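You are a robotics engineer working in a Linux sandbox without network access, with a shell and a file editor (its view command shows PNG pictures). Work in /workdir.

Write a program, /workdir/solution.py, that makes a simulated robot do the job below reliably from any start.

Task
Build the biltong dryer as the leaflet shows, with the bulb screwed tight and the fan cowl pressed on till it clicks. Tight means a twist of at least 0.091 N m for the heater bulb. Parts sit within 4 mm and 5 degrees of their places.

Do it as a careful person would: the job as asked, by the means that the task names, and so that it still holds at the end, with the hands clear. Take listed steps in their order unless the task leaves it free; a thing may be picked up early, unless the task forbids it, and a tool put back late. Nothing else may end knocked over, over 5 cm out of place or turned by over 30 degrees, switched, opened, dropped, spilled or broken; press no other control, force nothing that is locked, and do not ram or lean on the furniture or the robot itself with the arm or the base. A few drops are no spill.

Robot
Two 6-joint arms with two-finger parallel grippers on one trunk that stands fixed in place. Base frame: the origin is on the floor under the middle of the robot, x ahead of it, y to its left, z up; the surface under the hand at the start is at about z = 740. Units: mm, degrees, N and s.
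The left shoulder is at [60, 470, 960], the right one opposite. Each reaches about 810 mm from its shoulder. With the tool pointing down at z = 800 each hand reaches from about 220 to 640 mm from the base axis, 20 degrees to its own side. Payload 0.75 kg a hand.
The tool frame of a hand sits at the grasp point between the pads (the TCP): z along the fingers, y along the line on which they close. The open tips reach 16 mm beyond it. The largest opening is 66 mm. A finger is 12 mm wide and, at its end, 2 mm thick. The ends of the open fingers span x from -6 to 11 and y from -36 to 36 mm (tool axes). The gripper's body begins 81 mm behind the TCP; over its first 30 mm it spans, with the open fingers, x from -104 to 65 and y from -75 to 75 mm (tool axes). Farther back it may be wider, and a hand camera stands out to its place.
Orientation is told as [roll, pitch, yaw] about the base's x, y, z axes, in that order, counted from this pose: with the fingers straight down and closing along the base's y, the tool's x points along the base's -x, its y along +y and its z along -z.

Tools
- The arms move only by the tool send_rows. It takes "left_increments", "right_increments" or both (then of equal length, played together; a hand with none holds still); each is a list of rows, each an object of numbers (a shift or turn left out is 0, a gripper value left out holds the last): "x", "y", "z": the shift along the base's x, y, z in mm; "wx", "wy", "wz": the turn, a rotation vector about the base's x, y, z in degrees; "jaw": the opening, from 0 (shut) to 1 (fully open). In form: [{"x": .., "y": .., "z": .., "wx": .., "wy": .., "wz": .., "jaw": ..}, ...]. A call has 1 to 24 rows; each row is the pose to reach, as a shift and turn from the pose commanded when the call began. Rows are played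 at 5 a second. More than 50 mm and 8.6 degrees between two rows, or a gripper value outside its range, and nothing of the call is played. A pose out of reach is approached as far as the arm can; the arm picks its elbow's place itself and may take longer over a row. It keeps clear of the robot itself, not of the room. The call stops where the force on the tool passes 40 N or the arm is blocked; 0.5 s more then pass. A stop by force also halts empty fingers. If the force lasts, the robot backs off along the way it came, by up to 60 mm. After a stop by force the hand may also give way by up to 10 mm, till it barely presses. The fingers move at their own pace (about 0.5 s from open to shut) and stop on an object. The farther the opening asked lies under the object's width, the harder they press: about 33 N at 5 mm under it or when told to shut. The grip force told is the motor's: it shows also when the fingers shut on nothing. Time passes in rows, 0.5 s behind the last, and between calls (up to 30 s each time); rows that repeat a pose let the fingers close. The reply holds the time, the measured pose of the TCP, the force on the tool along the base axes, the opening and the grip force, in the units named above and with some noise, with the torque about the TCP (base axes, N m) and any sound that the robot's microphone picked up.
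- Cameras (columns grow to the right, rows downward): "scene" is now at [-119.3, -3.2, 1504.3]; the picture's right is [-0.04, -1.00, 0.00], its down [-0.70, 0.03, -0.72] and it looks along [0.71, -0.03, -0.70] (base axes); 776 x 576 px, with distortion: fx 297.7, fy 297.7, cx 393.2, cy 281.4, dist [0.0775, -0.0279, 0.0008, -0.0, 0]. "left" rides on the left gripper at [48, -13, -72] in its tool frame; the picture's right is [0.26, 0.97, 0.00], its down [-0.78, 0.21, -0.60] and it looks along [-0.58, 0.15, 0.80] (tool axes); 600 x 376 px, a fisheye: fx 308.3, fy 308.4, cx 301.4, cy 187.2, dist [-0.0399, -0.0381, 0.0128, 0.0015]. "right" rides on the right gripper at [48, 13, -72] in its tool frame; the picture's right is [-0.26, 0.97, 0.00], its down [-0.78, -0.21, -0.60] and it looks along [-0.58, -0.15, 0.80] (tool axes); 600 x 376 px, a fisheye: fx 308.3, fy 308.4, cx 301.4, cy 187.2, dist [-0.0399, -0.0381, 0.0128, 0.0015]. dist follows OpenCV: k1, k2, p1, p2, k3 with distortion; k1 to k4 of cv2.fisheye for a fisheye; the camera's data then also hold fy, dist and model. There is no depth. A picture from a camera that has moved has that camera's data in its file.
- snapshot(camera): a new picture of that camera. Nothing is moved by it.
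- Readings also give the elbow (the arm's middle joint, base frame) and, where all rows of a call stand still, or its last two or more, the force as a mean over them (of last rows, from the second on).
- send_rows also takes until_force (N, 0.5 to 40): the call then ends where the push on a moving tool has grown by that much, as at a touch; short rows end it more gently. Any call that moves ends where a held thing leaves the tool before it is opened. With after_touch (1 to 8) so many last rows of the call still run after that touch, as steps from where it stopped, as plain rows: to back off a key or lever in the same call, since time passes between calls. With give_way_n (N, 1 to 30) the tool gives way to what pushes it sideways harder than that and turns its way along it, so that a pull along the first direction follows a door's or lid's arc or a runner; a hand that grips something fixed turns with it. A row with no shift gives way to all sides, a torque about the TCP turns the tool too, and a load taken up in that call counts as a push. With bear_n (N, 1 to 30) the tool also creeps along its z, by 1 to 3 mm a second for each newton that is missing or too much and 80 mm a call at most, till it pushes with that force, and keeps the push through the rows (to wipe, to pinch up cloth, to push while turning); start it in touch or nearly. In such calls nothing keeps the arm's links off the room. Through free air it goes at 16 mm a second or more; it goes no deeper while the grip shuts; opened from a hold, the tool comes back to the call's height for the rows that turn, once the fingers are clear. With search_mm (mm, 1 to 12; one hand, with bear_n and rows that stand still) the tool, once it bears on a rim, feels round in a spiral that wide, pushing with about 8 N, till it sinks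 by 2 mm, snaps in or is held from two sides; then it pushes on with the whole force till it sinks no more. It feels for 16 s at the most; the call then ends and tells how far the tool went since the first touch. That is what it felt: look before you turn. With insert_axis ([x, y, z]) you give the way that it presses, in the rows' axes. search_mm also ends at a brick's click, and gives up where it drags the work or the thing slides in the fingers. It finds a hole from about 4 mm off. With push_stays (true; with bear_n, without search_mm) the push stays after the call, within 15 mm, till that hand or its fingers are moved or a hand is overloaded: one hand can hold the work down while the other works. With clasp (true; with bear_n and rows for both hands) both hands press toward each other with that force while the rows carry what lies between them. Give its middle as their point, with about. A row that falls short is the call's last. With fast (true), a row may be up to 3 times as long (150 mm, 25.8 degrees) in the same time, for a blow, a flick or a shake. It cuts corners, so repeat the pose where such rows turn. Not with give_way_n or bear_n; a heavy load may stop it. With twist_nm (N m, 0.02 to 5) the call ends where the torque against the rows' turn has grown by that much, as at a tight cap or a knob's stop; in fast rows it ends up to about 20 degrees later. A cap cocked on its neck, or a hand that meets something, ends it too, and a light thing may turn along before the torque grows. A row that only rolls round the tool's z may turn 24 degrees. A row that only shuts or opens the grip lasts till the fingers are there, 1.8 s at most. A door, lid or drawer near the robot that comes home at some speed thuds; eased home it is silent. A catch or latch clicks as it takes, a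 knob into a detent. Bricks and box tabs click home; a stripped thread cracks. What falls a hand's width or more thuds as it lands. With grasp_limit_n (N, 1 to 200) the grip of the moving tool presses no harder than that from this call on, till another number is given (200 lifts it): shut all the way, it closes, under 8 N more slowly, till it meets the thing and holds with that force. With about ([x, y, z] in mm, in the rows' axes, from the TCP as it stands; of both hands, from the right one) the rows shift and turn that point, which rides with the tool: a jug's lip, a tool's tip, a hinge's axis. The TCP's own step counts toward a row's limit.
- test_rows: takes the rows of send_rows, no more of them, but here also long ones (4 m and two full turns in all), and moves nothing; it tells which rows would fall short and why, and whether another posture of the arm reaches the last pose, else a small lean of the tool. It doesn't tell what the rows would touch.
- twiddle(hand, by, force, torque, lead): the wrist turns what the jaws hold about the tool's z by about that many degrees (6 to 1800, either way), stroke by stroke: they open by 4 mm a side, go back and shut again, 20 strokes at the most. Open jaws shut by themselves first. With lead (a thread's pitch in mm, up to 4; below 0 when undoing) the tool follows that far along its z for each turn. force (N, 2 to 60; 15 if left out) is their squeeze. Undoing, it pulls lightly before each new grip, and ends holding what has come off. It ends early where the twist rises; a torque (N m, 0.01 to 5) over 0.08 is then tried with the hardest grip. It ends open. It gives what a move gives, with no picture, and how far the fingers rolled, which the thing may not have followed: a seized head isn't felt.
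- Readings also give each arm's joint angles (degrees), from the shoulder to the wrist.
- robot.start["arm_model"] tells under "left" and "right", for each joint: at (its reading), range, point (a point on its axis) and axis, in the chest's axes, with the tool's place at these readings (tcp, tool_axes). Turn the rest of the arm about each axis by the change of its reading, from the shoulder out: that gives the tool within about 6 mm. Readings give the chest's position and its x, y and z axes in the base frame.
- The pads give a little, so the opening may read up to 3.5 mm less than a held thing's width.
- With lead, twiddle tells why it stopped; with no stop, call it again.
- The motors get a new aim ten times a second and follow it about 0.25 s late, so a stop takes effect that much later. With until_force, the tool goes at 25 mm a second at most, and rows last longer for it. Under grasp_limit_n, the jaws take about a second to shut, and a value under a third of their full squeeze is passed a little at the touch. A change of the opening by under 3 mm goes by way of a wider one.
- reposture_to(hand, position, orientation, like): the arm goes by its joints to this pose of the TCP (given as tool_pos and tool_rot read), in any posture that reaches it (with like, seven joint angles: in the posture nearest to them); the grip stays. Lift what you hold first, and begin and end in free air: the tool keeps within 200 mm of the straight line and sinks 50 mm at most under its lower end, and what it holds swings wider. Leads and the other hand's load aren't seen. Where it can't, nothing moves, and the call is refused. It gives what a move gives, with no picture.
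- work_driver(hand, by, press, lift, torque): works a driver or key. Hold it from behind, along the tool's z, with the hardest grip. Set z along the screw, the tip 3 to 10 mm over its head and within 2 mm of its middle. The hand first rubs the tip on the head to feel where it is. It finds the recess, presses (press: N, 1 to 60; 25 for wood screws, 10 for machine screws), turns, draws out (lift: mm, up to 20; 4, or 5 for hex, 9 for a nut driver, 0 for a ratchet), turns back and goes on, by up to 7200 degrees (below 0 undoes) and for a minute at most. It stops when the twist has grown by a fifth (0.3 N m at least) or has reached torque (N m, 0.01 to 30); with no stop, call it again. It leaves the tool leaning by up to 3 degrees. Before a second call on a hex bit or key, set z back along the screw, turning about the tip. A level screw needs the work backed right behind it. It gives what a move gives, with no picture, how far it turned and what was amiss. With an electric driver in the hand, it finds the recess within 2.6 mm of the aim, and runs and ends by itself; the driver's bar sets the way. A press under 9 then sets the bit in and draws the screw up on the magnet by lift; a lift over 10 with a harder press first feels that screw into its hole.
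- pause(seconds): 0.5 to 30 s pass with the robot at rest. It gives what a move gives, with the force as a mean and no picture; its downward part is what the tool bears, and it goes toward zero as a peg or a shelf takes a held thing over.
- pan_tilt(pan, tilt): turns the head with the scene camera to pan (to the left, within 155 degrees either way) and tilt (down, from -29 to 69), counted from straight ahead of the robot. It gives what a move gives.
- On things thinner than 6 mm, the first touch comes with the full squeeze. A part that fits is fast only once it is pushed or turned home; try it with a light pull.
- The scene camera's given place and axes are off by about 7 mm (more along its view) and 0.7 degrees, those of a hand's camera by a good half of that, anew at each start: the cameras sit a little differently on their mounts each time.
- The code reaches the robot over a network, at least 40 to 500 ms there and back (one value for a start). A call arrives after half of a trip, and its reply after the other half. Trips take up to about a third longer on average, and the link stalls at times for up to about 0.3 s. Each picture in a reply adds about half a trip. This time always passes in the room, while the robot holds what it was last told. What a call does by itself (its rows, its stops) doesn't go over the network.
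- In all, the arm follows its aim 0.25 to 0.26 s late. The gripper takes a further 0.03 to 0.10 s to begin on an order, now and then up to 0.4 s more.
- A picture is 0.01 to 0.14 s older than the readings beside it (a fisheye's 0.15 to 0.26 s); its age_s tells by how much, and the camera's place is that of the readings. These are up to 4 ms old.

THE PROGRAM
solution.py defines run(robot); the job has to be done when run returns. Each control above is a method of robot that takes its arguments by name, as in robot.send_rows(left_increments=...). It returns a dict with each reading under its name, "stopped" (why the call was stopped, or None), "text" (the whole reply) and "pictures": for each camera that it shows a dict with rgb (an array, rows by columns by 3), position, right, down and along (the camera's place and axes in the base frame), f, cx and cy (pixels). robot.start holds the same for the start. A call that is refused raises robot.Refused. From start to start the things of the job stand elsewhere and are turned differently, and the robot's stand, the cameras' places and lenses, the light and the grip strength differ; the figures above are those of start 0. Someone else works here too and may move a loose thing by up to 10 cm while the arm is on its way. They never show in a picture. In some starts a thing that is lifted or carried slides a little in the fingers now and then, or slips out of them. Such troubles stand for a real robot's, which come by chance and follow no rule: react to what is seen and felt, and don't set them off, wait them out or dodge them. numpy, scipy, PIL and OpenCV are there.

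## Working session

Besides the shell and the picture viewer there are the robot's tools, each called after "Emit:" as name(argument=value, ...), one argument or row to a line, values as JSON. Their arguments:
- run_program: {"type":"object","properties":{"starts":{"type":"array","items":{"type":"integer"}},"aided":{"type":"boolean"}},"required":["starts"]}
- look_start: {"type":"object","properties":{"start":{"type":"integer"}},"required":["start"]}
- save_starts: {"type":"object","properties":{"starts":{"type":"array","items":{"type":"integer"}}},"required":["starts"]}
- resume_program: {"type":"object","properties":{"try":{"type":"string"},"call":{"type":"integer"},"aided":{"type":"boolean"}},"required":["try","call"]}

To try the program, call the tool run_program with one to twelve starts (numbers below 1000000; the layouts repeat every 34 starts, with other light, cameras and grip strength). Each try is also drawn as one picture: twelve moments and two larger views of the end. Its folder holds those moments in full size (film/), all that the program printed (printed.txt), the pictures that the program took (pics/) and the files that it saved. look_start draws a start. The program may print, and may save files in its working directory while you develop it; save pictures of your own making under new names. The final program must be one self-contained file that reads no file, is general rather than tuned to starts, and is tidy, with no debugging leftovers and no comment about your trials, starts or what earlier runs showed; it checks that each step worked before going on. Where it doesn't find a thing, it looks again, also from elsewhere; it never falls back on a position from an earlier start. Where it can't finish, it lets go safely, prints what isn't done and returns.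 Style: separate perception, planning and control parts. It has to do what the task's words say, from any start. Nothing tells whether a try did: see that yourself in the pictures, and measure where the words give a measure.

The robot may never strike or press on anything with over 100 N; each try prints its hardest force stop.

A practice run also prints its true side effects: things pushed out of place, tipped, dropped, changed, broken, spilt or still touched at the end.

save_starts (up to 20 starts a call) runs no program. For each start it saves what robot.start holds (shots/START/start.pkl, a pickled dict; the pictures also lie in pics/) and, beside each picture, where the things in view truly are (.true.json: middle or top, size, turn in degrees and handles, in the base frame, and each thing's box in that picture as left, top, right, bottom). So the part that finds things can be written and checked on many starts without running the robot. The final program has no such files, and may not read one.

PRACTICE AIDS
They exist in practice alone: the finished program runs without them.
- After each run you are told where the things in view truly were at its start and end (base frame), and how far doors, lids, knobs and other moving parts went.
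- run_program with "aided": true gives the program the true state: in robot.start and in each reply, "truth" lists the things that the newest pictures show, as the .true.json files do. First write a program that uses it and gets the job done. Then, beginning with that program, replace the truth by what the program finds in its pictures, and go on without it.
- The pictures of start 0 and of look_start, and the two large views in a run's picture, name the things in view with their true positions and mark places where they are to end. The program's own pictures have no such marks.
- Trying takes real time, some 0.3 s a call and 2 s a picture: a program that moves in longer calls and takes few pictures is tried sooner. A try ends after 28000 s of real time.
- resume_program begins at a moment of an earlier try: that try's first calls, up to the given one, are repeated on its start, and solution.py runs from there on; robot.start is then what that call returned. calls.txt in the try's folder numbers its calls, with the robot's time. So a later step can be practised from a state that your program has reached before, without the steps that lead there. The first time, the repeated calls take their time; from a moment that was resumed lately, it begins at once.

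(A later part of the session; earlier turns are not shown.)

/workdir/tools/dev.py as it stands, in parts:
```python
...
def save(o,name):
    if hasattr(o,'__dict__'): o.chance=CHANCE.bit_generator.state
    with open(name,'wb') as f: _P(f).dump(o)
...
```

```bash
cd /workdir; cat src/7_job.py
```

```text
# ======================================================================================
# The job
# ======================================================================================

LARGE_KINDS = (BASE, LID, STAND, LEAFLET, RACK, TRAY)
SMALL_KINDS = (COWL, DISH, DISH, SHIELD, FAN, BULB, ROD, ROD, ROD)
TIGHT, BULB_HOME, ROD_PLAY = 0.14, 31.3, 1.3
SETBACKS = (Trouble, ValueError, IndexError)  # the last two arise where a fit or a plan comes out empty


class Workshop:
    """The robot and what it knows of the table."""

    def __init__(self, robot):
        self.robot = robot
        self.arms = {hand: Arm(robot, hand) for hand in HANDS}
        for arm, twin in itertools.permutations(self.arms.values()):
            arm.twin = twin
        self.eyes = Eyes(robot, self.arms)
        self.things, self.table = [PLATFORM], None

    def all(self, *kinds):
        return [thing for thing in self.things if thing.kind in kinds]

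    def all_but(self, *things):
        return [thing for thing in self.things if thing not in things]

    def lacks(self, kind):
        return len(self.all(kind)) < (LARGE_KINDS + SMALL_KINDS).count(kind)

    def space(self, arm, gap=None, more=()):
        load = arm.load and Thing(arm.load.kind, arm.hold)
        return Space(arm.hand, self.all_but(arm.load) + arm.twin.pieces() + list(more), gap or arm.gap, load)

    def travel(self, arm, joints):
        arm.follow(self.space(arm).path(arm.joints, joints))

    def park(self, arm):
        posture = parking_posture(arm.hand)
        if way_length(arm.joints, posture) > 40:
            self.travel(arm, posture)

    def wake(self):
        for hand, arm in self.arms.items():
            find_mount(arm.calibration, self.eyes.develop(hand, self.robot.start["pictures"][hand]), WIDEST_GAP)
            arm.lose_command()
        for arm in sorted(self.arms.values(), key=lambda arm: -abs(arm.tool[1, 3])):
            if arm.tool[2, 3] < 1030:
                arm.follow([arm.joints, arm.joints - [0, (1040 - arm.tool[2, 3]) / 6, 0, 0, 0, 0]])
            self.park(arm)
        self.robot.pan_tilt(pan=0, tilt=50)

    def discover(self, kinds, pictures):
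        """Enters those of the lacking things that the pictures show. Returns them in groups that move as one."""
        groups = []
        for kind in filter(self.lacks, kinds):
            group = new_group(kind)
            spread = ON_ANYTHING if kind in SMALL_KINDS else ROUGHLY if kind is LEAFLET else ON_TABLE
            if spot(group, pictures, self.things, WORK_AREA, spread, (0, 14) if kind in SMALL_KINDS else (0,)):
                self.things += group
                groups.append(group)
        return groups

    def survey(self):
        """Finds everything on the table, and with it the errors of the arms and cameras."""
        overview = self.eyes.take("scene")
        given, self.table = overview.pose, find_table(overview)
        pictures, slack, landmarks = [overview], [Freedom([overview], overview.pose, (5, 5, 9, 0.5, 0.5, 0.5))], []

        def add_landmarks():
            landmarks.extend(Freedom(group, group[0].pose, ON_TABLE)
                             for group in self.discover(LARGE_KINDS, pictures) if group[0].kind is not LEAFLET)

        add_landmarks()
        adjust(pictures, [], landmarks, slack, (3, 2))
        tour = Tour(self.table, WORK_AREA)
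        for hand, arm in self.arms.items():
            for lowest, margin in ((1040, 75), (1020, 70), (980, 60), (900, 50), (880, 45), (880, 45)):
                if self.go_to_view(arm, tour, self.all(BASE, LID, TRAY, STAND), lowest, margin):
                    picture = self.eyes.take(hand)
                    pictures.append(picture)
                    register(picture, arm.calibration, [thing for group in landmarks for thing in group.members])
                    slack.append(Freedom([picture], picture.pose, UNSTEADY))
            self.park(arm)
            add_landmarks()
        adjust(pictures, [arm.calibration for arm in self.arms.values()], landmarks, slack, (12, 8, 5, 3, 2))
        self.eyes.head_error = inv(given) @ overview.pose
        self.discover(SMALL_KINDS * 2, pictures)
        self.look_for(*LARGE_KINDS, *SMALL_KINDS)

    def go_to_view(self, arm, tour, landmarks=(), lowest=880, margin=45):
        """Takes a hand to its next view, high up while a tall thing is lacking. Returns whether it got there."""
        if any(map(self.lacks, (STAND, RACK, LEAFLET))):
            lowest = 1040
        for _ in range(3):
            with contextlib.suppress(Trouble):
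                self.travel(arm, tour.next_view(self.space(arm), arm.calibration.mount, landmarks, lowest, margin))
                return True
        return False

    def views(self, area, height, rounds):
        """Yields more and more pictures of an area, from the head and from the hands that are free."""
        tour = Tour(self.table, area, height)
        free = sorted((arm for arm in self.arms.values() if not arm.load),
                      key=lambda arm: norm(area.mean(0) - SHOULDER[arm.hand][:2]))
        for arm in free:
            self.park(arm)
        pictures = [self.eyes.take("scene")]
        for arm in itertools.islice(itertools.cycle(free), rounds):
            pictures += [self.eyes.take(arm.hand) for _ in range(2) if self.go_to_view(arm, tour)]
            self.park(arm)
            yield pictures

    def look_for(self, *kinds):
        """Looks the table over again if a thing of these kinds is lacking."""
        if any(map(self.lacks, kinds)):
            for pictures in self.views(WORK_AREA, TABLE_Z + 20, 4):
                self.discover(kinds, pictures)
                if not any(map(self.lacks, kinds)):
                    break

    def find_again(self, group, places=()):
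        """Looks for things that move as one: near their last known pose, near their places, then all over the table."""
        thing, scene = group[0], self.all_but(*group)
        spread, floors = (ON_ANYTHING, (0, 14, 31)) if thing.kind in PLACES else (ON_TABLE, (0,))
        searches = [(around(thing.middle, 130), thing.middle[2], 2)]
        for place in places[:1]:
            floors += (place[2, 3] - TABLE_Z + 6,)
            searches.append((around(place[:3, 3], 160), place[2, 3] + thing.kind.height, 2))
        for area, height, rounds in searches + [(WORK_AREA, TABLE_Z + 20, 4)]:
            for pictures in self.views(area, height, rounds):
                if spot(group, pictures, scene, area, spread, floors, [thing.pose, *places]):
                    return
        raise Trouble(f"the {thing.kind.name} is nowhere to be seen", thing)

    def open_wide(self, arm):
        if self.space(arm, WIDEST_GAP).clearance(arm.joints) > 4:
            arm.set_gap(WIDEST_GAP)

    def take(self, thing, grip):
        """Looks at a thing from close by and grips it. Returns the arm."""
        arm = self.arms[grip.hand]
        if arm.load or arm.twin.load:
            raise Trouble("a hand is still full")
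        GRIPS[thing.kind].tried[arm.hand].append(thing.pose @ grip.pose)
        self.park(arm.twin)
        above = joints_for(arm.hand, thing.pose @ grip.pose @ move(z=-grip.back_off))
        if self.space(arm).clearance(above) < 8:
            arm.set_gap(grip.gap)
        self.travel(arm, above)
        if not refine([thing], [self.eyes.take(arm.hand)], self.things, NUDGED):
            raise Trouble(f"the {thing.kind.name} isn't where it was", thing)
        planned = thing.pose
        arm.set_gap(grip.gap)
        arm.glide(planned @ grip.pose)
        if thing.kind is ROD:
            arm.glide(planned @ grip.pose, gap=grip.width + 5)
        arm.settle(planned @ grip.pose, tolerance=COARSE)
        arm.grip(thing, grip.width)
        slide = difference(arm.hold @ grip.pose @ PINCH, PINCH) * [1, 0, 1, 0, 1, 0]
        arm.hold = displaced(PINCH, slide) @ inv(grip.held @ PINCH)
        arm.refuge, thing.pose = planned @ grip.pose @ inv(grip.held), arm.tool @ arm.hold
        return arm

    def fetch(self, thing, grip):
        """Takes a thing and lifts it. Returns the arm."""
        arm = self.take(thing, grip)
        arm.glide(move(z=GRIPS[thing.kind].lift) @ arm.tool, 50)
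        return arm

    def bring(self, arm, pose):
        self.travel(arm, joints_for(arm.hand, pose @ inv(arm.hold)))

    def leave(self, arm, back_off):
        arm.release()
        for way in (arm.tool @ move(z=-back_off), move(z=back_off) @ arm.tool):
            with contextlib.suppress(Trouble):
                arm.glide(way)
                break
        self.open_wide(arm)

    def put_down(self, arm, goal, back_off):
        thing, above = arm.load, move(z=GRIPS[arm.load.kind].lift) @ goal
        self.bring(arm, above)
        picture = self.eyes.take(arm.hand)
        find_in_hand(thing, arm.tool @ PINCH, picture, self.things)
        fit([picture], [thing], [Freedom([thing], arm.tool @ PINCH, IN_HAND)], self.things, (14, 8, 5, 3, 2))
        arm.hold = inv(arm.tool) @ thing.pose
        arm.settle(above, arm.hold, COARSE)
        if thing.kind in PANELS:
            arm.carry(goal @ FEELING_FOR_SLOT, 30)
        arm.carry(move(z=[6]) @ goal, 80)
        arm.carry(move(z=[-3]) @ goal, 25)
        if thing.pose[2, 3] > goal[2, 3] + 15:
            raise Trouble(f"the {thing.kind.name} doesn't come down")
        thing.pose = goal
        self.leave(arm, back_off)
        if not refine([thing], [self.eyes.take(arm.hand)], self.things, NUDGED):
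            raise Trouble(f"the {thing.kind.name} didn't stay where it was put", thing)

    def slide(self, thing, route):
        """Slides a heavy thing along a route as far as one grip holds. The hand bears only a part of its weight."""
        grip, count = sliding_grip(thing.kind, route, self.all_but(thing))
        arm = self.take(thing, grip)
        for leg in legs_of(route[:count]):
            arm.carry(leg, 80)
            arm.origin = thing.pose
            if not refine([thing], [self.eyes.take(arm.hand)], self.things, NUDGED):
                raise Trouble(f"the {thing.kind.name} doesn't follow the hand", thing)
            if np.any(np.abs(difference(thing.pose, arm.origin)) > (3, 3, 2.5, 5, 5, 5)):
                break
        thing.pose = flat_on_table(thing.pose)
        self.leave(arm, grip.back_off)
        if not refine([thing], [self.eyes.take(arm.hand)], self.things, ON_TABLE):
            raise Trouble(f"the {thing.kind.name} isn't where it was left", thing)

    def rake(self, rod, hand, stroke):
        """Rolls a rod nearer with a stroke of the fingers."""
        arm, (above, behind, past) = self.arms[hand], stroke
        self.park(arm.twin)
        arm.set_gap(30)
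        self.travel(arm, joints_for(hand, above))
        arm.glide(behind)
        arm.glide(past)
        self.find_again([rod])

    def unload(self, arm, last_try):
        """Stands the load on the table, or puts it back: a panel has to go back, unless that keeps failing."""
        kind, goal = arm.load.kind, arm.refuge
        if (kind in PANELS) == last_try:
            goal = refuge(Space(arm.hand, self.all_but(arm.load), arm.gap + OPEN_TO_LEAVE), kind, arm.hold, self.table)
        self.put_down(arm, goal, 60)

    def clear_hands(self):
        """Puts down what is held, and takes both hands out of the work."""
        for arm in sorted(self.arms.values(), key=lambda arm: (bool(arm.load), -arm.tool[2, 3])):
            for last_try in (False, False, True):
                with contextlib.suppress(*SETBACKS):
                    if arm.load and arm.load.kind in PLACES and norm(difference(arm.load.pose, arm.refuge)[:3]) > 10:
                        self.unload(arm, last_try)
                    elif arm.load or self.space(arm).clearance(arm.joints) < 20:
                        self.leave(arm, 30)
                    self.park(arm)
                    self.open_wide(arm)
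                    arm.take_command()
                    break


class Builder:
    """Goes through the leaflet's steps."""

    def __init__(self, shop):
        if shop.lacks(BASE):
            raise Trouble("the base is nowhere to be seen")
        self.shop, self.dryer = shop, shop.all(BASE)
        self.base, = self.dryer
        self.homes = {holder: holder.middle for holder in shop.all(STAND, RACK)}
        self.lookouts, self.shifts, self.stalls = [], collections.Counter(), 0
        self.base_is_set = self.bulb_is_tight = False

    @property
    def cowl_has_clicked(self):
        return any(arm.heard_click for arm in self.shop.arms.values())

    def loose(self, *kinds):
        return [thing for thing in self.shop.all(*kinds) if thing not in self.dryer]

    def set_aside(self, part, base, place=None, keep_out=()):
        """Puts a part down on a free spot of the table, from where it can get on to its place."""
        shop, others = self.shop, self.shop.all_but(part)
        goal = base @ (PLACES[part.kind][len(PLACES[part.kind]) // 2] if place is None else place)
        for look in part.kind.looks[:2]:
            transfer = resting_place(part, goal, shop.table, others, scene_before(part.kind, others, base),
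                                     list(keep_out), look.attitude)
            if transfer:
                shop.put_down(shop.fetch(part, transfer.grip), transfer.goal, transfer.grip.back_off)
                return
        raise Trouble(f"the {part.kind.name} can't be taken anywhere")

    def standing_in(self, holder):
        kinds = [kind for kind, _ in holder.kind.holds]
        return [part for part in self.loose(*kinds) if lies_on(part, holder) and lean(part.pose) < 10]

    def shift(self, holder, cost):
        """Slides the stand or the rack a little, and a few times at most, if that lowers the cost."""
        parts, home = self.standing_in(holder), self.homes.setdefault(holder, holder.middle)
        route = making_way(holder, home, self.shop.all_but(holder, *parts), self.shop.table, cost)
        if norm(route[-1] - route[0]) > 10 and self.shifts[holder] < 3:
            self.shifts[holder] += 1
            try:
                self.shop.slide(holder, route)
            finally:
                reseat(parts, holder)

    def shift_rack(self, panel, goal):
        """Looks where the rack is now, as taking a panel may nudge it, and slides it within better reach."""
        for rack in self.shop.all(RACK):
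            if panel in self.standing_in(rack):
                self.trace(rack)
                others = self.shop.all_but(rack, *self.loose(*PANELS))
                self.shift(rack, lambda pose: Transfer(panel.kind, pose @ panel.seat, goal, others).cost)

    def draw_near(self, rod):
        """Rakes a rod toward the robot while it lies too far off, or behind things that have to stay."""
        shop, fixed = self.shop, self.shop.all_but(*self.loose(*PLACES))
        for most in (12, 6, 6, 6, 6, 6):
            awkward = taking_cost(rod, []) > most or taking_cost(rod, fixed) > 2 * most
            if not (awkward and (plan := raking_plan(rod, shop.all_but(rod)))):
< truncated lines 311-387 >
            put_at(self.dryer, standing)
            raise Trouble("the dryer isn't where it was", self.base)
        if part_shown < (0.22 if part.kind is PANE else 0.28):
            raise Trouble(f"the {part.kind.name} can't be made out in the hand")
        arm.hold = inv(correction @ arm.tool) @ part.pose
        part.pose = arm.tool @ arm.hold
        return inv(correction) @ self.base.pose @ place, pictures

    def span(self, place, pictures):
        """From the top of one post at a panel's place to that of the other."""
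        goal = self.base.pose @ place
        posts = [post for post in self.dryer if post.kind is POST and abs((inv(goal) @ post.pose)[1, 3]) < 20]
        qualities, tops = zip(*[post_top(post, pictures, self.shop.things) for post in posts])
        if min(qualities) < 0.22:
            raise Trouble("a post isn't seen in its socket", posts[np.argmin(qualities)])
        return (tops[1] - tops[0]) @ goal[:3, :2]

    def sweep(self, arm, place, goal, sides, upright):
        """Sweeps the load's leading corner home. Returns the place as last seen, and whether the load is in."""
        part, entry = arm.load, ENTRIES[arm.load.kind]
        poses = entry.poses(entry.sweep, sides)
        for _ in range(3):
            arm.carry(goal @ poses, 30, entry.push)
            if part.kind in PANELS:
                arm.settle(goal @ poses[-1], arm.hold, entry.tolerance)
            goal, pictures = self.sight(arm, place)
            caught = entry.caught(inv(goal) @ part.pose, sides)
            if part.kind in PANELS:
                caught &= np.all(np.abs(self.span(place, pictures) - upright) < (2, 5))
            if caught:
                break
            poses = PANEL_SHAKE if part.kind in PANELS else poses[-1:]
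        return goal, caught

    def lower(self, arm, place, goal, sides):
        """Takes the load the rest of the way down, a panel only as far as the hand is clear. Returns whether it went.

        The dryer's top sways with the play of the posts, so what goes on top is also centred over the base.
        """
        part, entry, stop = arm.load, ENTRIES[arm.load.kind], 0.0
        if part.kind in PANELS:
            stop = lowest_release(Space(arm.hand, self.dryer, arm.gap + OPEN_TO_LEAVE), goal @ inv(arm.hold))
        arm.carry(goal @ move(z=stop) @ entry.poses(entry.finish, sides), 50, 1.5)
        if part.kind in (DISH, *ON_TOP):
            goal, pictures = self.sight(arm, place, [self.base])
        offset = inv(goal) @ part.pose
        if entry.rise(offset) > stop + entry.proud:
            return False
        if part.kind is ROD:
            goal = goal @ move(x=offset[0, 3] - rod_astray(part, offset, place, self.dryer, pictures, self.shop.things))
        if part.kind in ON_TOP:
            arm.push = 0.0
            arm.settle(displaced(part.pose, difference(goal, part.pose) * [1, 1, 0, 0, 0, 1]), arm.hold, SIDEWAYS)
        return True

    def attempt(self, arm, place, sides):
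        """Tries once to put the load in from above, with these sides leading. Returns whether it went in."""
        part, entry = arm.load, ENTRIES[arm.load.kind]
        goal, _ = self.sight(arm, place)
        lead = entry.lead(sides)
        for index, stop in enumerate(entry.poses(entry.stops, sides)):
            arm.carry([goal @ stop], 40 if index else 100)
            arm.settle(goal @ stop @ lead, arm.hold @ lead, entry.tolerance if index else COARSE)
            if not index:
                goal, pictures = self.sight(arm, place)
                upright = self.span(place, pictures) if part.kind in PANELS else None
        try:
            goal, caught = self.sweep(arm, place, goal, sides, upright) if entry.sweep else (goal, True)
            return caught and self.lower(arm, place, goal, sides)
        except Trouble:
            if not arm.load:
                raise
            return False

    def insert(self, arm, place):
        """Puts the load into its place, beginning anew from above wherever it doesn't go in."""
        part, entry, goal = arm.load, ENTRIES[arm.load.kind], self.base.pose @ place
        self.shop.bring(arm, goal @ move(z=entry.height))
        choices = entry.best_sides(self.shop.space(arm), goal, arm.hold)
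        self.watch(arm, goal @ [np.eye(4), *(entry.poses(entry.stops, sides)[0] for sides in choices)])
        for sides in itertools.islice(itertools.cycle(choices), 3):
            if self.attempt(arm, place, sides):
                return
            arm.carry([move(z=entry.height - (inv(goal) @ part.pose)[2, 3]) @ part.pose], 60)
        raise Trouble(f"the {part.kind.name} doesn't go in")

    def deliver(self, arm, place):
        """Inserts the load. Where that fails with the load still in the hand, it is watched from elsewhere."""
        for tries_left in (2, 1, 0):
            try:
                self.insert(arm, place)
                return
            except Trouble as trouble:
                if not (arm.load and tries_left):
                    raise
                self.shop.park(arm.twin)
                if trouble.thing is self.base:
                    self.shop.find_again(self.dryer)

    def let_go(self, arm, place, back_off):
        """Lets go of the load at its place and looks how it sits. Returns how far a rod lies off lengthwise."""
        shop, part = self.shop, arm.load
        shop.leave(arm, back_off)
        part.pose = self.base.pose @ place
        pictures = self.look_from_both(arm, landmarks_for(part.kind, self.dryer))
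        if find_seated(part, place, self.dryer, pictures, shop.things) < 0.25:
            raise Trouble(f"the {part.kind.name} isn't seen in its place", part)
        if part.kind is not ROD:
            return 0.0
        offset = inv(self.base.pose @ place) @ part.pose
        offset[0, 3] = rod_astray(part, offset, place, self.dryer, pictures, shop.things)
        part.pose = self.base.pose @ place @ offset
        return offset[0, 3]

    def seat(self, arm, place, grip):
        """Leaves the load in its place. A rod that stands out farther at one end is taken again and shifted along."""
        part, tool = arm.load, move(z=-4) @ arm.load.pose @ grip.held
        astray = self.let_go(arm, place, grip.back_off)
        for _ in range(2):
            if abs(astray) > ROD_PLAY:
                goal = part.pose @ move(x=-astray)
                arm.set_gap(grip.gap)
                arm.glide(tool)
                arm.settle(tool, tolerance=COARSE)
                arm.grip(part, grip.width)
                arm.carry(move(z=3) @ [part.pose, goal], 30)
                arm.settle(move(z=2) @ goal, arm.hold)
                astray = self.let_go(arm, place, grip.back_off)
        if not self.adopt(part):
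            raise Trouble(f"the {part.kind.name} doesn't sit in its place", part)

    def adopt(self, part):
        """Counts a part to the dryer if it sits in one of its places."""
        for place in self.open_places(part.kind):
            if sits_at(part, self.base.pose @ place):
                part.pose = self.base.pose @ place
                self.dryer.append(part)
        return part in self.dryer

    def add(self, part, place):
        """Fetches a part and puts it in its place. If no one grip serves, the part or its rack is moved first.

        So is a rack that is reached only with the hand rolled far over, as the panel would lever it away.
        """
        shop, goal = self.shop, self.base.pose @ place
        self.uncover(part, self.base.pose)
        transfer = Transfer(part.kind, part.pose, goal, shop.all_but(part))
        for most in (9 if part.kind in (FAN, COWL) else 16 if part.kind in STEADY else 30, 40):
            if part.kind in PANELS and (transfer.cost > most or abs((part.pose @ transfer.grip.pose)[2, 1]) > 0.3):
                self.shift_rack(part, goal)
            elif transfer.cost > most:
                self.set_aside(part, self.base.pose, place)
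            else:
                break
            transfer = Transfer(part.kind, part.pose, goal, shop.all_but(part))
        if not transfer.grip:
            raise Trouble(f"no grip takes the {part.kind.name} to its place")
        arm = shop.fetch(part, transfer.grip)
        self.deliver(arm, place)
        self.seat(arm, place, transfer.grip)

    def bulb_height(self, arm, bulb):
        picture = self.shop.eyes.take(arm.hand)
        if not refine(self.dryer, [picture], self.shop.things, NUDGED):
            raise Trouble("the dryer isn't where it was", self.base)
        if not refine([bulb], [picture], self.shop.things, ALONG_AXIS):
            raise Trouble("the bulb isn't in its holder", bulb)
        return bulb.pose[2, 3] - self.base.pose[2, 3]

    def tighten(self, bulb):
        """Screws the bulb down stroke by stroke, while the other hand keeps the base from turning along."""
        shop, base = self.shop, self.base
        angle, hand, start, hold = screwing_plan(base.pose, shop.all_but(base))
        arm = shop.arms[hand]
        holder, grip = arm.twin, inv(base.pose) @ tool_pose(hand, start)
        shop.park(holder)
        shop.travel(arm, joints_for(hand, move(z=45) @ base.pose @ grip))
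        holder.set_gap(2)
        shop.travel(holder, joints_for(holder.hand, move(z=25) @ tool_pose(holder.hand, hold)))
        self.bulb_height(arm, bulb)
        holder.follow([holder.joints, hold], 60)
        stops = 0
        for _ in range(2500 // angle):
            if not holder.push:
                holder.follow([holder.joints, hold], push=10)
            arm.follow([arm.joints, joints_for(hand, base.pose @ grip)], 110, 40)
            arm.settle(base.pose @ grip, tolerance=COARSE)
            arm.grip(Thing(BULB, bulb.pose), 25.6)
            stops = stops + 1 if arm.screw(np.linspace(0, 51 if stops else angle, 23), TIGHT) else 0
            arm.set_gap(40)
            self.bulb_is_tight = self.bulb_height(arm, bulb) < BULB_HOME + 2.5 and stops >= 2
            if self.bulb_is_tight:
                break
        for hand, rise in ((arm, 45), (holder, 25)):
            hand.glide(move(z=rise) @ hand.tool)
            shop.open_wide(hand)
        if not self.bulb_is_tight:
            raise Trouble("the bulb doesn't come tight")

    def snap_on(self, cowl):
        """Presses on two sides of the cowl's top till it clicks."""
        shop = self.shop
        hand, posture = pressing_plan(cowl.pose, shop.all_but(cowl))
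        arm, touch = shop.arms[hand], inv(cowl.pose) @ tool_pose(hand, posture)
        shop.park(arm.twin)
        shop.travel(arm, joints_for(hand, move(z=25) @ cowl.pose @ touch))
        if not refine([cowl], [shop.eyes.take(hand)], shop.things, NUDGED):
            raise Trouble("the cowl isn't on the collar", cowl)
        arm.glide(move(z=10) @ cowl.pose @ touch, gap=45)
        arm.settle(move(z=10) @ cowl.pose @ touch, tolerance=COARSE)
        arm.glide(cowl.pose @ touch, 30)
        arm.press(cowl.pose @ touch)
        arm.glide(move(z=35) @ arm.tool)
        if not self.cowl_has_clicked:
            raise Trouble("the cowl doesn't click", cowl)

    def bring_forward(self):
        """Moves the last parts away from where the dryer's walls would shut them off."""
        for rod in self.loose(ROD):
            self.draw_near(rod)
        for part in self.loose(ROD, LID, FAN, COWL):
            others = self.shop.all_but(part)
            if taking_cost(part, scene_before(part.kind, others, self.base.pose)) > taking_cost(part, others) + 6:
                self.uncover(part, self.base.pose)
                self.set_aside(part, self.base.pose)

    def open_places(self, kind):
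        filled = [part.middle for part in self.dryer if part.kind is kind]
        return [place for place in PLACES[kind]
                if all(norm(Thing(kind, self.base.pose @ place).middle - middle) > 20 for middle in filled)]

    def add_all(self, kind):
        while places := self.open_places(kind):
            if kind in (POST, *PANELS):
                self.bring_forward()
            self.shop.look_for({POST: STAND, MESH: RACK, PANE: RACK}.get(kind, kind))
            parts = self.loose(kind)
            if not parts:
                raise Trouble(f"a {kind.name} is nowhere to be seen")
            i, j = next_transfer(parts, self.base.pose @ places, self.shop.things)
            self.add(parts[i], places[j])

    def go_on(self):
        """Does the steps that are left, in their order."""
        if not self.base_is_set:
            self.set_base()
        for kind in PLACES:
            self.add_all(kind)
            if kind is BULB and not self.bulb_is_tight:
                self.tighten(*self.shop.all(BULB))
        if not self.cowl_has_clicked:
            self.snap_on(*self.shop.all(COWL))

    def trace(self, thing):
        """Finds out where a thing is whose pose is in doubt. What it stood in may have been moved with it."""
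        shop = self.shop
        for holder in shop.all(STAND, RACK):
            parts = self.standing_in(holder)
            if thing in [holder, *parts]:
                reseat(parts, holder)
                shop.find_again([holder, *(part for part in parts if part is not thing)])
                reseat(parts, holder)
        if thing is self.base:
            shop.find_again(self.dryer)
        elif thing in shop.all(*PLACES):
            if thing in self.dryer:
                self.dryer.remove(thing)
            shop.find_again([thing], self.base.pose @ self.open_places(thing.kind))
            self.adopt(thing)

    def build(self):
        """Builds the dryer. After a trouble it clears the hands, looks anew and goes on, till that is of no use."""
        troubles, doubt = collections.Counter(), None
        while True:
            try:
                self.trace(doubt)
                self.go_on()
                return
            except SETBACKS as trouble:
                print(f"Trouble: {trouble}")
                troubles[str(trouble), len(self.dryer)] += 1
                if max(troubles.values()) > 5 or troubles.total() > 40:
                    raise Trouble(str(trouble)) from trouble
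                doubt = getattr(trouble, "thing", None)
                self.shop.clear_hands()

    def undone(self):
        missing = [f"{len(places)} x {kind.name}" for kind in PLACES if (places := self.open_places(kind))]
        steps = {"tightening the bulb": self.bulb_is_tight, "the cowl's click": self.cowl_has_clicked}
        return missing + [step for step, done in steps.items() if not done]


def run(robot):
    shop, builder = Workshop(robot), None
    try:
        shop.wake()
        shop.survey()
        builder = Builder(shop)
        builder.build()
        print("The dryer is built.")
    except (Trouble, robot.Refused) as trouble:
        print(f"Stopped, as {trouble}. Not done:", ", ".join(builder.undone()) if builder else "the whole build")
    shop.clear_hands()
```

```bash
cd /workdir; ls runs/050_start269/pics | tail -30 | tr '\n' ' '; echo; tail -32 runs/050_start269/calls.txt | cut -c1-260; ls runs/050_start239/pics | grep png | tail -12 | tr '\n' ' '; sed -n 305,392p src/7_job.py
```

```text
830_left.json 830_left.png 833_left.json 833_left.png 837_left.json 837_left.png 850_scene.json 850_scene.png 852_left.json 852_left.png 855_left.json 855_left.png 858_left.json 858_left.png 870_scene.json 870_scene.png 872_left.json 872_left.png 875_left.json 875_left.png 879_left.json 879_left.png 891_scene.json 891_scene.png 893_left.json 893_left.png 895_left.json 895_left.png 898_left.json 898_left.png 
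819 1808.9 s send_rows
820 1809.0 s snapshot
821 1811.8 s send_rows
822 1813.2 s send_rows
823 1814.6 s send_rows
824 1815.3 s reposture_to
825 1816.3 s send_rows
826 1817.3 s send_rows
827 1820.0 s send_rows
828 1821.0 s send_rows
829 1825.8 s send_rows
830 1826.7 s send_rows
831 1827.5 s reposture_to
832 1827.6 s snapshot
833 1831.9 s send_rows
834 1831.9 s snapshot
835 1837.3 s send_rows
836 1837.3 s snapshot
837 1841.4 s send_rows
838 1846.3 s send_rows
839 1846.3 s snapshot
840 1849.2 s send_rows
841 1850.5 s send_rows
842 1851.9 s send_rows
843 1852.7 s reposture_to
844 1853.6 s send_rows
845 1854.6 s send_rows
846 1857.4 s send_rows
847 1858.4 s send_rows
848 1862.8 s send_rows
849 1863.7 s send_rows
850 1864.5 s reposture_to
314_left.png 316_left.png 322_left.png 327_left.png 331_left.png 336_left.png 338_left.png 343_left.png 346_left.png 352_scene.png 354_left.png 357_left.png     def draw_near(self, rod):
        """Rakes a rod toward the robot while it lies too far off, or behind things that have to stay."""
        shop, fixed = self.shop, self.shop.all_but(*self.loose(*PLACES))
        for most in (12, 6, 6, 6, 6, 6):
            awkward = taking_cost(rod, []) > most or taking_cost(rod, fixed) > 2 * most
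            if not (awkward and (plan := raking_plan(rod, shop.all_but(rod)))):
                break
            shop.rake(rod, *plan)

    def uncover(self, part, base, keep_out=()):
        """Brings a part within reach, and sets aside what lies on it or keeps the hands from it."""
        for other in self.loose(*STEADY):
            if other is not part and lies_on(other, part):
                self.set_aside(other, base, keep_out=keep_out)
        if part.kind is ROD:
            self.draw_near(part)
        near = sorted((other for other in self.loose(POST, *STEADY) if other is not part),
                      key=lambda other: norm((other.middle - part.middle)[:2]))[:5]
        for count in range(3):
            cost, blockers = min(((taking_cost(part, self.shop.all_but(part, *some)), some)
                                  for some in itertools.combinations(near, count)),
                                 key=lambda pair: pair[0], default=(0, ()))
            if cost < 25:
                for other in blockers:
                    self.set_aside(other, base, keep_out=[*keep_out, Thing(ELBOW_ROOM, move(*part.middle))])
                return
        for stand in self.shop.all(STAND):
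            if clearance(*part.beads, [stand]) < 50 and not self.loose(POST):
                others = self.shop.all_but(stand, part)
                self.shift(stand, lambda pose: taking_cost(part, [Thing(STAND, pose), *others]))

    def set_base(self):
        """Clears a way, and slides the base to where both hands can work on it.

        Its round holder may twist in the fingers. The more often that stalls it, the less turning is planned.
        """
        shop, base = self.shop, self.base
        route, in_way = base_route(base, shop.things, shop.table, 0.12 * (1 + self.stalls))
        keep_out, patience = [Thing(BASE, pose) for pose in route[::-2]], self.stalls + 4
        for thing in in_way:
            if floor_gaps(BASE, route, [thing]).min() < 10:
                self.uncover(thing, route[-1], keep_out)
                self.set_aside(thing, route[-1], keep_out=keep_out)
        while (length := len(route)) > 1:
            if self.stalls == patience:
                raise Trouble("the base doesn't get to where it is slid")
            shop.slide(base, route)
            route = rest_of_route(route, base.pose)
            self.stalls += len(route) > length - 2
        self.base_is_set = True

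    def watch(self, arm, poses):
        """Brings the other hand's camera to where it sees the load, clear of where that is to go."""
        shop, watcher = self.shop, arm.twin
        swept = [piece for joints in joints_for(arm.hand, poses @ inv(arm.hold))
                 for piece in arm_pieces(arm.hand, joints, arm.gap)]
        shop.open_wide(watcher)
        self.lookouts = watching_postures(shop.space(watcher, more=swept), watcher.calibration.mount, arm.load,
                                          poses[0], self.dryer, arm.tool[:3, 1])
        shop.travel(watcher, self.lookouts[0])

    def look_from_both(self, arm, landmarks):
        """Pictures from a hand and from the other one, which looks from two places if the first sees no landmarks."""
        shop, watcher = self.shop, arm.twin
        pictures = [shop.eyes.take(hand) for hand in (watcher.hand, arm.hand)][::-1]
        blind = sum(len(Outline(pictures[0], thing, shop.things).points) for thing in landmarks) < 25
        lookout = max(self.lookouts, key=lambda joints: way_length(watcher.joints, joints))
        if blind and shop.space(watcher).clearance(lookout) > 25:
            with contextlib.suppress(NoWay):
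                shop.travel(watcher, lookout)
                pictures.append(shop.eyes.take(watcher.hand))
        return pictures

    def sight(self, arm, place, landmarks=None):
        """Measures how the load lies in the hand. Returns its place as this arm has to aim for it, and the pictures."""
        shop, part, standing = self.shop, arm.load, self.base.pose
        landmarks = landmarks or landmarks_for(part.kind, self.dryer)
        part.pose = arm.tool @ arm.hold
        pictures = self.look_from_both(arm, landmarks)
        find_in_hand(part, arm.tool @ PINCH, pictures[0], shop.things)
        correction, part_shown, dryer_shown = relate(part, arm.tool @ PINCH, IN_HAND, self.dryer,
                                                     landmarks, pictures, shop.things)
        if dryer_shown < 0.33:
            put_at(self.dryer, standing)
            raise Trouble("the dryer isn't where it was", self.base)
        if part_shown < (0.22 if part.kind is PANE else 0.28):
            raise Trouble(f"the {part.kind.name} can't be made out in the hand")
        arm.hold = inv(correction @ arm.tool) @ part.pose
```

```bash
cd /workdir; cat src/6_control.py
```

```text
# ======================================================================================
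# Control
# ======================================================================================

ROW_KEYS = ("x", "y", "z", "wx", "wy", "wz")
ROWS_A_SECOND, MOST_ROWS = 5, 24
FINE = np.array([0.5, 0.5, 1.5, 0.8, 0.8, 0.6])
COARSE = np.array([1.2, 1.2, 1.8, 0.8, 0.8, 0.8])
SIDEWAYS = np.array([0.7, 0.7, 4, 1.5, 1.5, 0.8])
SOFTNESS = np.array([0, 0.22, 0.15, 0.58, 0.33, 0])  # degrees for each N m


def sag_and_friction(hand, joints, mass):
    """How far each soft joint hangs below its command, and how far it can be off that without moving."""
    _, upper, _, fore, wrist, tool = link_poses(hand, joints)
    torque = np.zeros(6)
    for kg, link, along, bearers in ((0.65, upper, 208, 2), (0.47, fore, 180, 3), (0.64, wrist, 117, 6),
                                     (mass, tool, 25, 6)):
        rises = jacobian(hand, joints, (link @ move(z=along))[:3, 3])[2]
        torque[:bearers] -= kg * 9.81e-3 * np.degrees(rises[:bearers])
    return (SOFTNESS * torque + [0, 0.18, -0.04, 0, 0, 0],
            [0, 0.12, 0.075, 0.12, 0.17, 0] * np.abs(torque) + [0.14, 0.46, 0.22, 0.12, 0.2, 0.2])


def fell_short(reply):
    return bool(reply["stopped"]) or "out of reach" in reply["text"]


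class Arm:
    """One arm: what it reads, what it holds, and the moves that it can make. Postures and poses are true ones."""

    def __init__(self, robot, hand):
        self.robot, self.hand = robot, hand
        self.calibration = Calibration(hand)
        self.twin = self.load = self.hold = self.held_gap = self.origin = self.refuge = self.command = None
        self.push, self.in_command, self.heard_click = 0.0, False, False
        self._note(robot.start)

    @property
    def joints(self):
        return self.reading + self.calibration.offsets

    @property
    def tool(self):
        return tool_pose(self.hand, self.joints)

    def pieces(self):
        return arm_pieces(self.hand, self.joints, self.gap)

    def _note(self, reply):
        pose = move(*reply[f"{self.hand}_tool_pos"])
        pose[:3, :3] = Rotation.from_euler("xyz", reply[f"{self.hand}_tool_rot"], degrees=True).as_matrix()
        self.reading = joints_for(self.hand, pose @ FINGERS_DOWN)
        self.gap = reply[f"{self.hand}_finger_gap"]
        self.heard_click |= any(sound in reply["text"] for sound in ("heard: snap", "click"))
        if self.twin and fell_short(reply):
            self.lose_command()
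            self.twin.lose_command()
        if self.load and self.gap < max(self.held_gap - 6, self.held_gap / 3):
            lost, self.load = self.load, None
            lost.pose = self.origin
            raise Trouble(f"the {lost.kind.name} slipped out of the fingers", lost)
        if self.load:
            self.load.pose = self.tool @ self.hold
        return reply

    def _aim(self, joints):
        """The joint angles to command so that the arm rests in a posture with its push, and the friction there."""
        sag, friction = sag_and_friction(self.hand, joints, self.load.kind.mass if self.load else 0)
        if self.push:
            foot = (tool_pose(self.hand, joints) @ (self.hold if self.load else PINCH))[:3, 3]
            sag = sag + SOFTNESS * self.push * np.degrees(jacobian(self.hand, joints, foot)[2]) / 1000
        return joints - self.calibration.offsets - sag, friction

    def _commands(self, postures, lead=0.0):
        """Poses to command so that the joints pass through the postures, each ahead by the joints' friction."""
        last = self.joints
        for joints in postures:
            aim, friction = self._aim(joints)
            lead, last = np.clip(lead + 4 * (joints - last), -friction, friction), joints
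            yield tool_pose(self.hand, aim + lead)

    def _resting_command(self, joints):
        return tool_pose(self.hand, self._aim(joints)[0])

    def lose_command(self):
        """At the start and after a move that fell short, an arm rests without a push, under an untold command."""
        self.push, self.in_command = 0.0, False
        self.command = self._resting_command(self.joints)

    def take_command(self):
        """Rows count from the commanded pose. This sets it, and the arm stays where it is."""
        angles = Rotation.from_matrix((self.command @ FINGERS_DOWN)[:3, :3]).as_euler("xyz", degrees=True)
        with contextlib.suppress(self.robot.Refused):
            reply = self.robot.reposture_to(hand=self.hand, position=self.command[:3, 3].tolist(),
                                            orientation=angles.tolist())
            self.in_command = True
            self._note(reply)

    def play(self, commands, gap=None, **options):
        """Sends poses as rows, in as many calls as it takes. Returns the last reply."""
        poses = []
        for last, pose in itertools.pairwise([self.command, *commands]):
            step = difference(pose, last)
            count = 1 + int(max(norm(step[:3]) / 48, norm(step[3:]) / 8.3))
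            poses += [displaced(last, step * (i + 1) / count) for i in range(count)]
        jaw = {} if gap is None else {"jaw": float(np.clip(gap / WIDEST_GAP, 0, 1))}
        for batch in np.array_split(poses, -(-len(poses) // MOST_ROWS)):
            rows = [dict(zip(ROW_KEYS, difference(pose, self.command).tolist()), **jaw) for pose in batch]
            reply = self.robot.send_rows(**{f"{self.hand}_increments": rows}, **options)
            self.command = batch[-1]
            if fell_short(self._note(reply)):
                break
        return reply

    def follow(self, path, speed=170.0, gap=None, push=0.0):
        """Goes through the postures, pressing down with so many newtons, and comes to rest at the last."""
        if not self.in_command:
            self.take_command()
        postures, self.push = [self.joints], push
        for start, goal in itertools.pairwise([self.joints, *path[1:]]):
            postures += list(np.linspace(start, goal, 2 + int(way_length(start, goal) * ROWS_A_SECOND / speed))[1:])
        postures[-1:] = [postures[-1] + share * (postures[-2] - postures[-1]) for share in (0.4, 0.1, 0, 0, 0)]
        reply = self.play([*self._commands(postures, 4 * (postures[2] - postures[0])),
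                           self._resting_command(postures[-1])], gap)
        if fell_short(reply):
            raise Trouble(f"the {self.hand} arm was stopped on its way")

    def glide(self, tool, speed=80.0, gap=None):
        self.follow(straight_path(self.hand, self.tool, tool), speed, gap)

    def settle(self, goal, offset=np.eye(4), tolerance=FINE):
        """Nudges the joints till a frame on the tool is at the goal. The sticky shoulder is spared small steps."""
        for _ in range(8):
            frame = self.tool @ offset
            error = difference(goal, frame) / tolerance
            if np.abs(error).max() < 1:
                break
            slopes = jacobian(self.hand, self.joints, frame[:3, 3]) / tolerance[:, None]
            step = np.linalg.solve(slopes.T @ slopes + 0.5 * np.eye(6), slopes.T @ error)
            if abs(step[1]) < 0.2:
                step = np.linalg.solve(slopes.T @ slopes + np.diag([0.5, 1e6, 0.5, 0.5, 0.5, 0.5]), slopes.T @ error)
            self.play([*self._commands([self.joints + step] * 2), self._resting_command(self.joints + step)])

    def set_gap(self, gap):
        if abs(min(gap, WIDEST_GAP) - self.gap) > 1.5:
            self.play([self.command] * 2, gap)

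    def grip(self, thing, width):
        """Shuts the fingers on a thing, which they centre and square between them."""
        self.set_gap(0)
        if not max(width - 5, width / 5) < self.gap < width + (7 if thing.kind in PANELS else 3):
            self.set_gap(max(width, self.gap) + OPEN_TO_TAKE)
            raise Trouble(f"the fingers missed the {thing.kind.name}", thing)
        self.load, self.origin = thing, thing.pose
        self.hold, self.held_gap = inv(self.tool) @ thing.pose, min(self.gap, width)

    def release(self):
        """Lets what the load stands on take its weight, and opens the fingers a little."""
        self.load, self.push = None, 0.0
        self.play([self._resting_command(self.joints)] * 2)
        self.set_gap(self.gap + 1 + OPEN_TO_LEAVE)

    def carry(self, poses, speed, push=0.0):
        """Takes the load through poses that lie close together."""
        tools = [self.tool, *(poses @ inv(self.hold))]
        self.follow([self.joints] + [joints for a, b in itertools.pairwise(tools)
                                     for joints in straight_path(self.hand, a, b)[1:]], speed, push=push)

    def screw(self, angles, torque):
        """Turns the tool clockwise about its axis under a light push. Returns whether the torque stopped it."""
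        self.push = 1.5
        start = self._resting_command(self.joints)
        self.play([start] * 2)
        stopped = self.play(start @ turn(Z, angles), twist_nm=torque)["stopped"]
        self.release()
        return stopped

    def press(self, tool):
        """Presses down harder and harder till a click is heard, and eases off again."""
        posture = joints_for(self.hand, tool)
        for push in (4, 10, 16, 22, 28, 33, 37):
            self.follow([self.joints, posture], push=push)
            if self.heard_click:
                break
        self.follow([self.joints, posture], push=push / 2)
```

View /workdir/runs/050_start269/film.png

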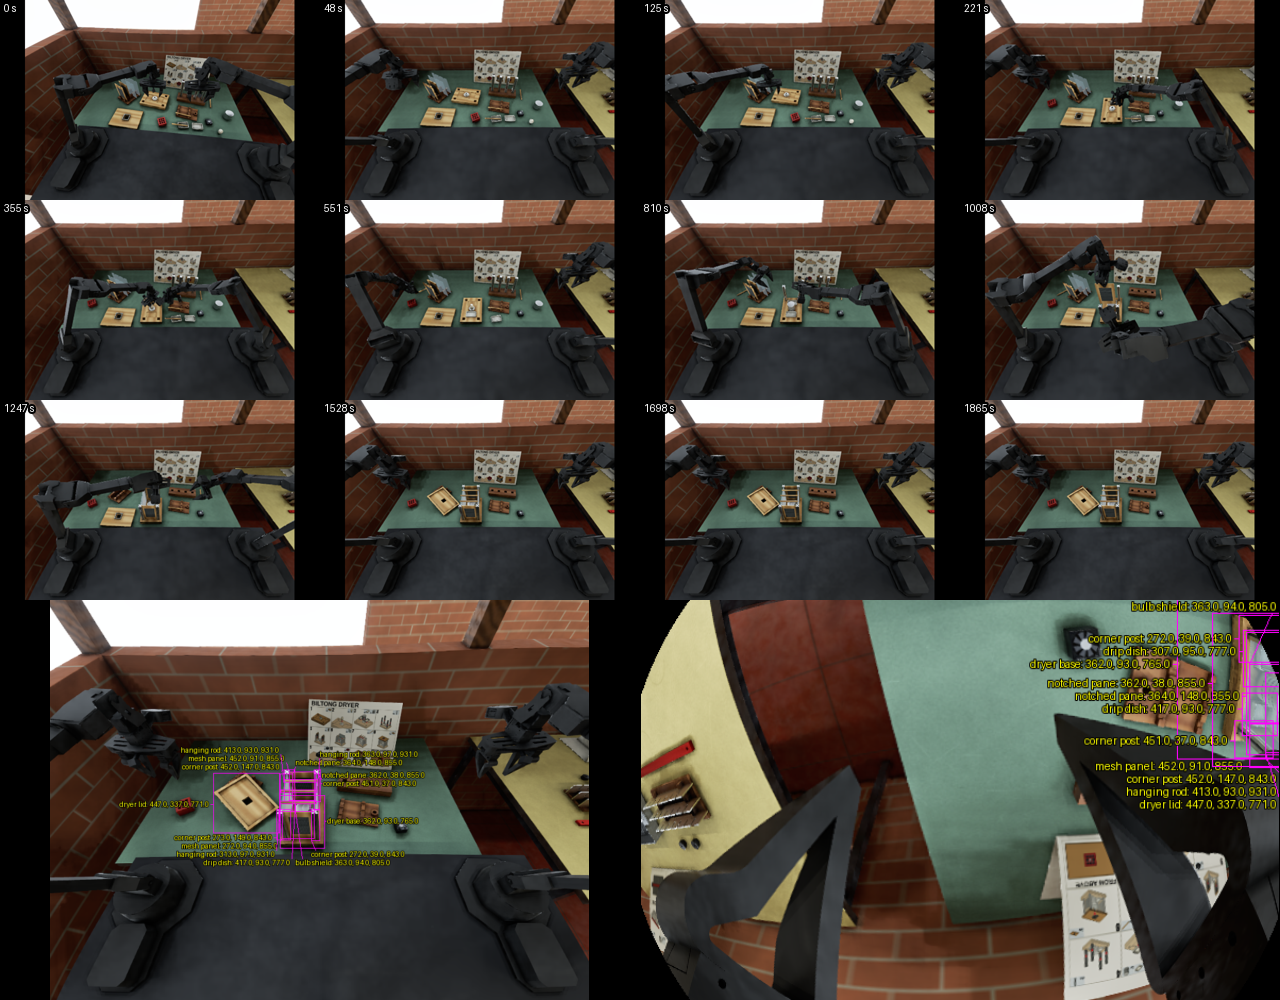

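View /workdir/runs/050_start239/film.png

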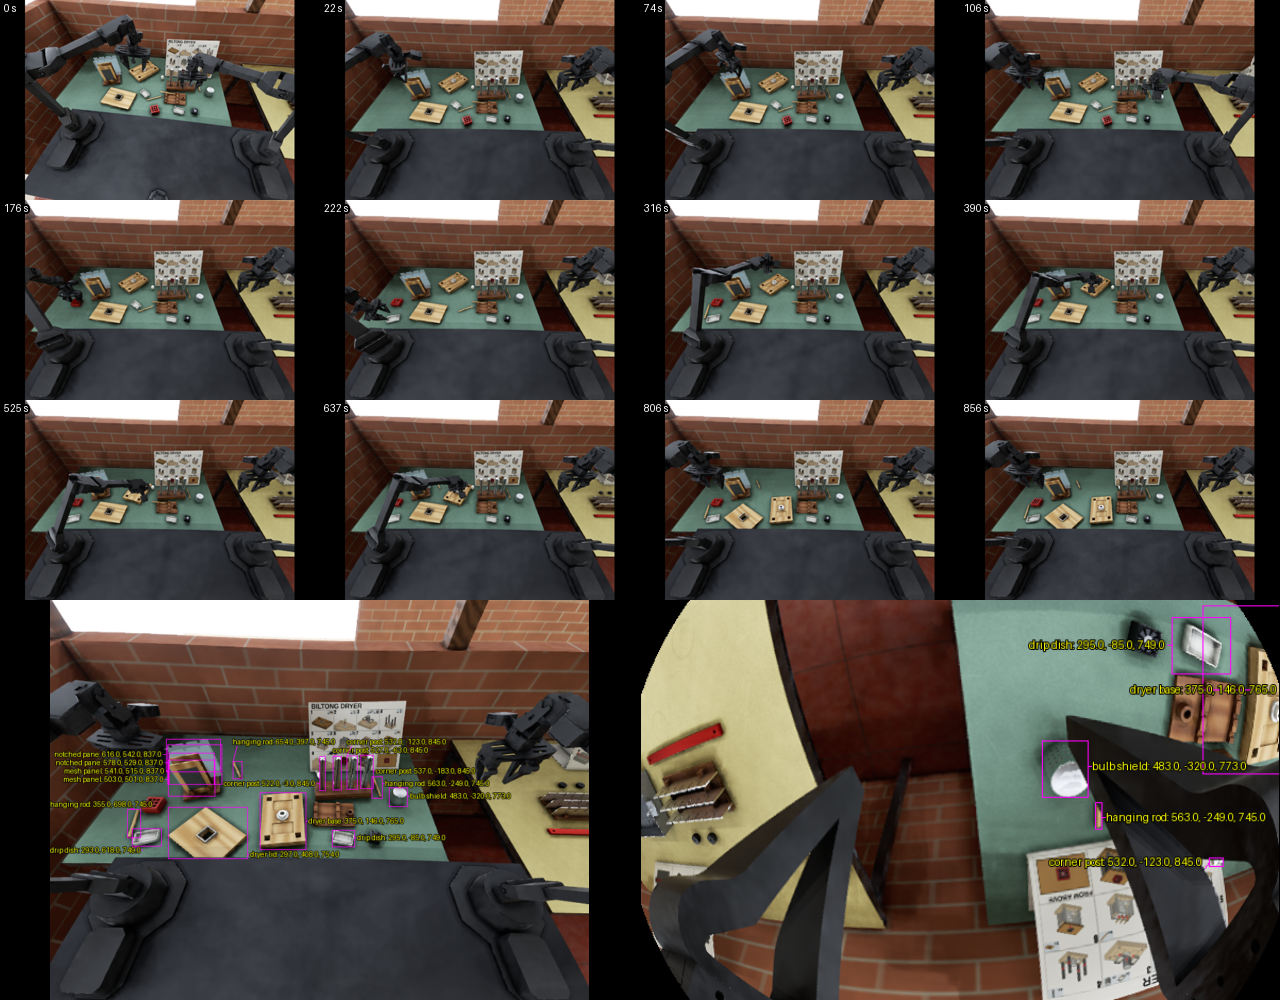

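```bash
cd /workdir; python - <<'E'
from PIL import Image
import glob
fs=sorted(glob.glob('runs/050_start239/film/*.png'))
print(fs, Image.open(fs[0]).size)
ims=[Image.open(f).convert('RGB').crop((220,170,500,400)).resize((420,345),Image.LANCZOS) for f in [fs[i] for i in (1,5,6,7,8,9,10,11)]]
ps=sorted(glob.glob('runs/050_start239/pics/*.png'))
print([p.split('/')[-1] for p in ps[-40:]])
W=Image.new('RGB',(1680,690+376))
for i,m in enumerate(ims): W.paste(m,(420*(i%4),345*(i//4)))
for i,p in enumerate(ps[-2:]): W.paste(Image.open(p).convert('RGB'),(600*i,690))
W.save('view/a.png')
E
grep -n -i -E "stop|force" runs/050_start243/calls.txt | head; ls runs/050_start243/film
```

```text
['runs/050_start239/film/00_0s.png', 'runs/050_start239/film/01_22s.png', 'runs/050_start239/film/02_74s.png', 'runs/050_start239/film/03_106s.png', 'runs/050_start239/film/04_176s.png', 'runs/050_start239/film/05_222s.png', 'runs/050_start239/film/06_316s.png', 'runs/050_start239/film/07_390s.png', 'runs/050_start239/film/08_525s.png', 'runs/050_start239/film/09_637s.png', 'runs/050_start239/film/10_806s.png', 'runs/050_start239/film/11_856s.png'] (640, 400)
['166_left.png', '172_left.png', '175_left.png', '183_left.png', '188_left.png', '191_left.png', '198_left.png', '203_left.png', '206_left.png', '211_left.png', '221_scene.png', '224_left.png', '227_left.png', '232_left.png', '239_left.png', '251_scene.png', '253_left.png', '256_left.png', '262_left.png', '270_left.png', '282_left.png', '285_left.png', '291_left.png', '296_left.png', '299_left.png', '304_left.png', '306_left.png', '309_left.png', '314_left.png', '316_left.png', '322_left.png', '327_left.png', '331_left.png', '336_left.png', '338_left.png', '343_left.png', '346_left.png', '352_scene.png', '354_left.png', '357_left.png']
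00_0s.png
01_135s.png
02_342s.png
03_654s.png
04_1117s.png
05_1430s.png
06_1667s.png
07_1956s.png
08_2128s.png
09_2284s.png
10_2462s.png
11_2684s.png
```

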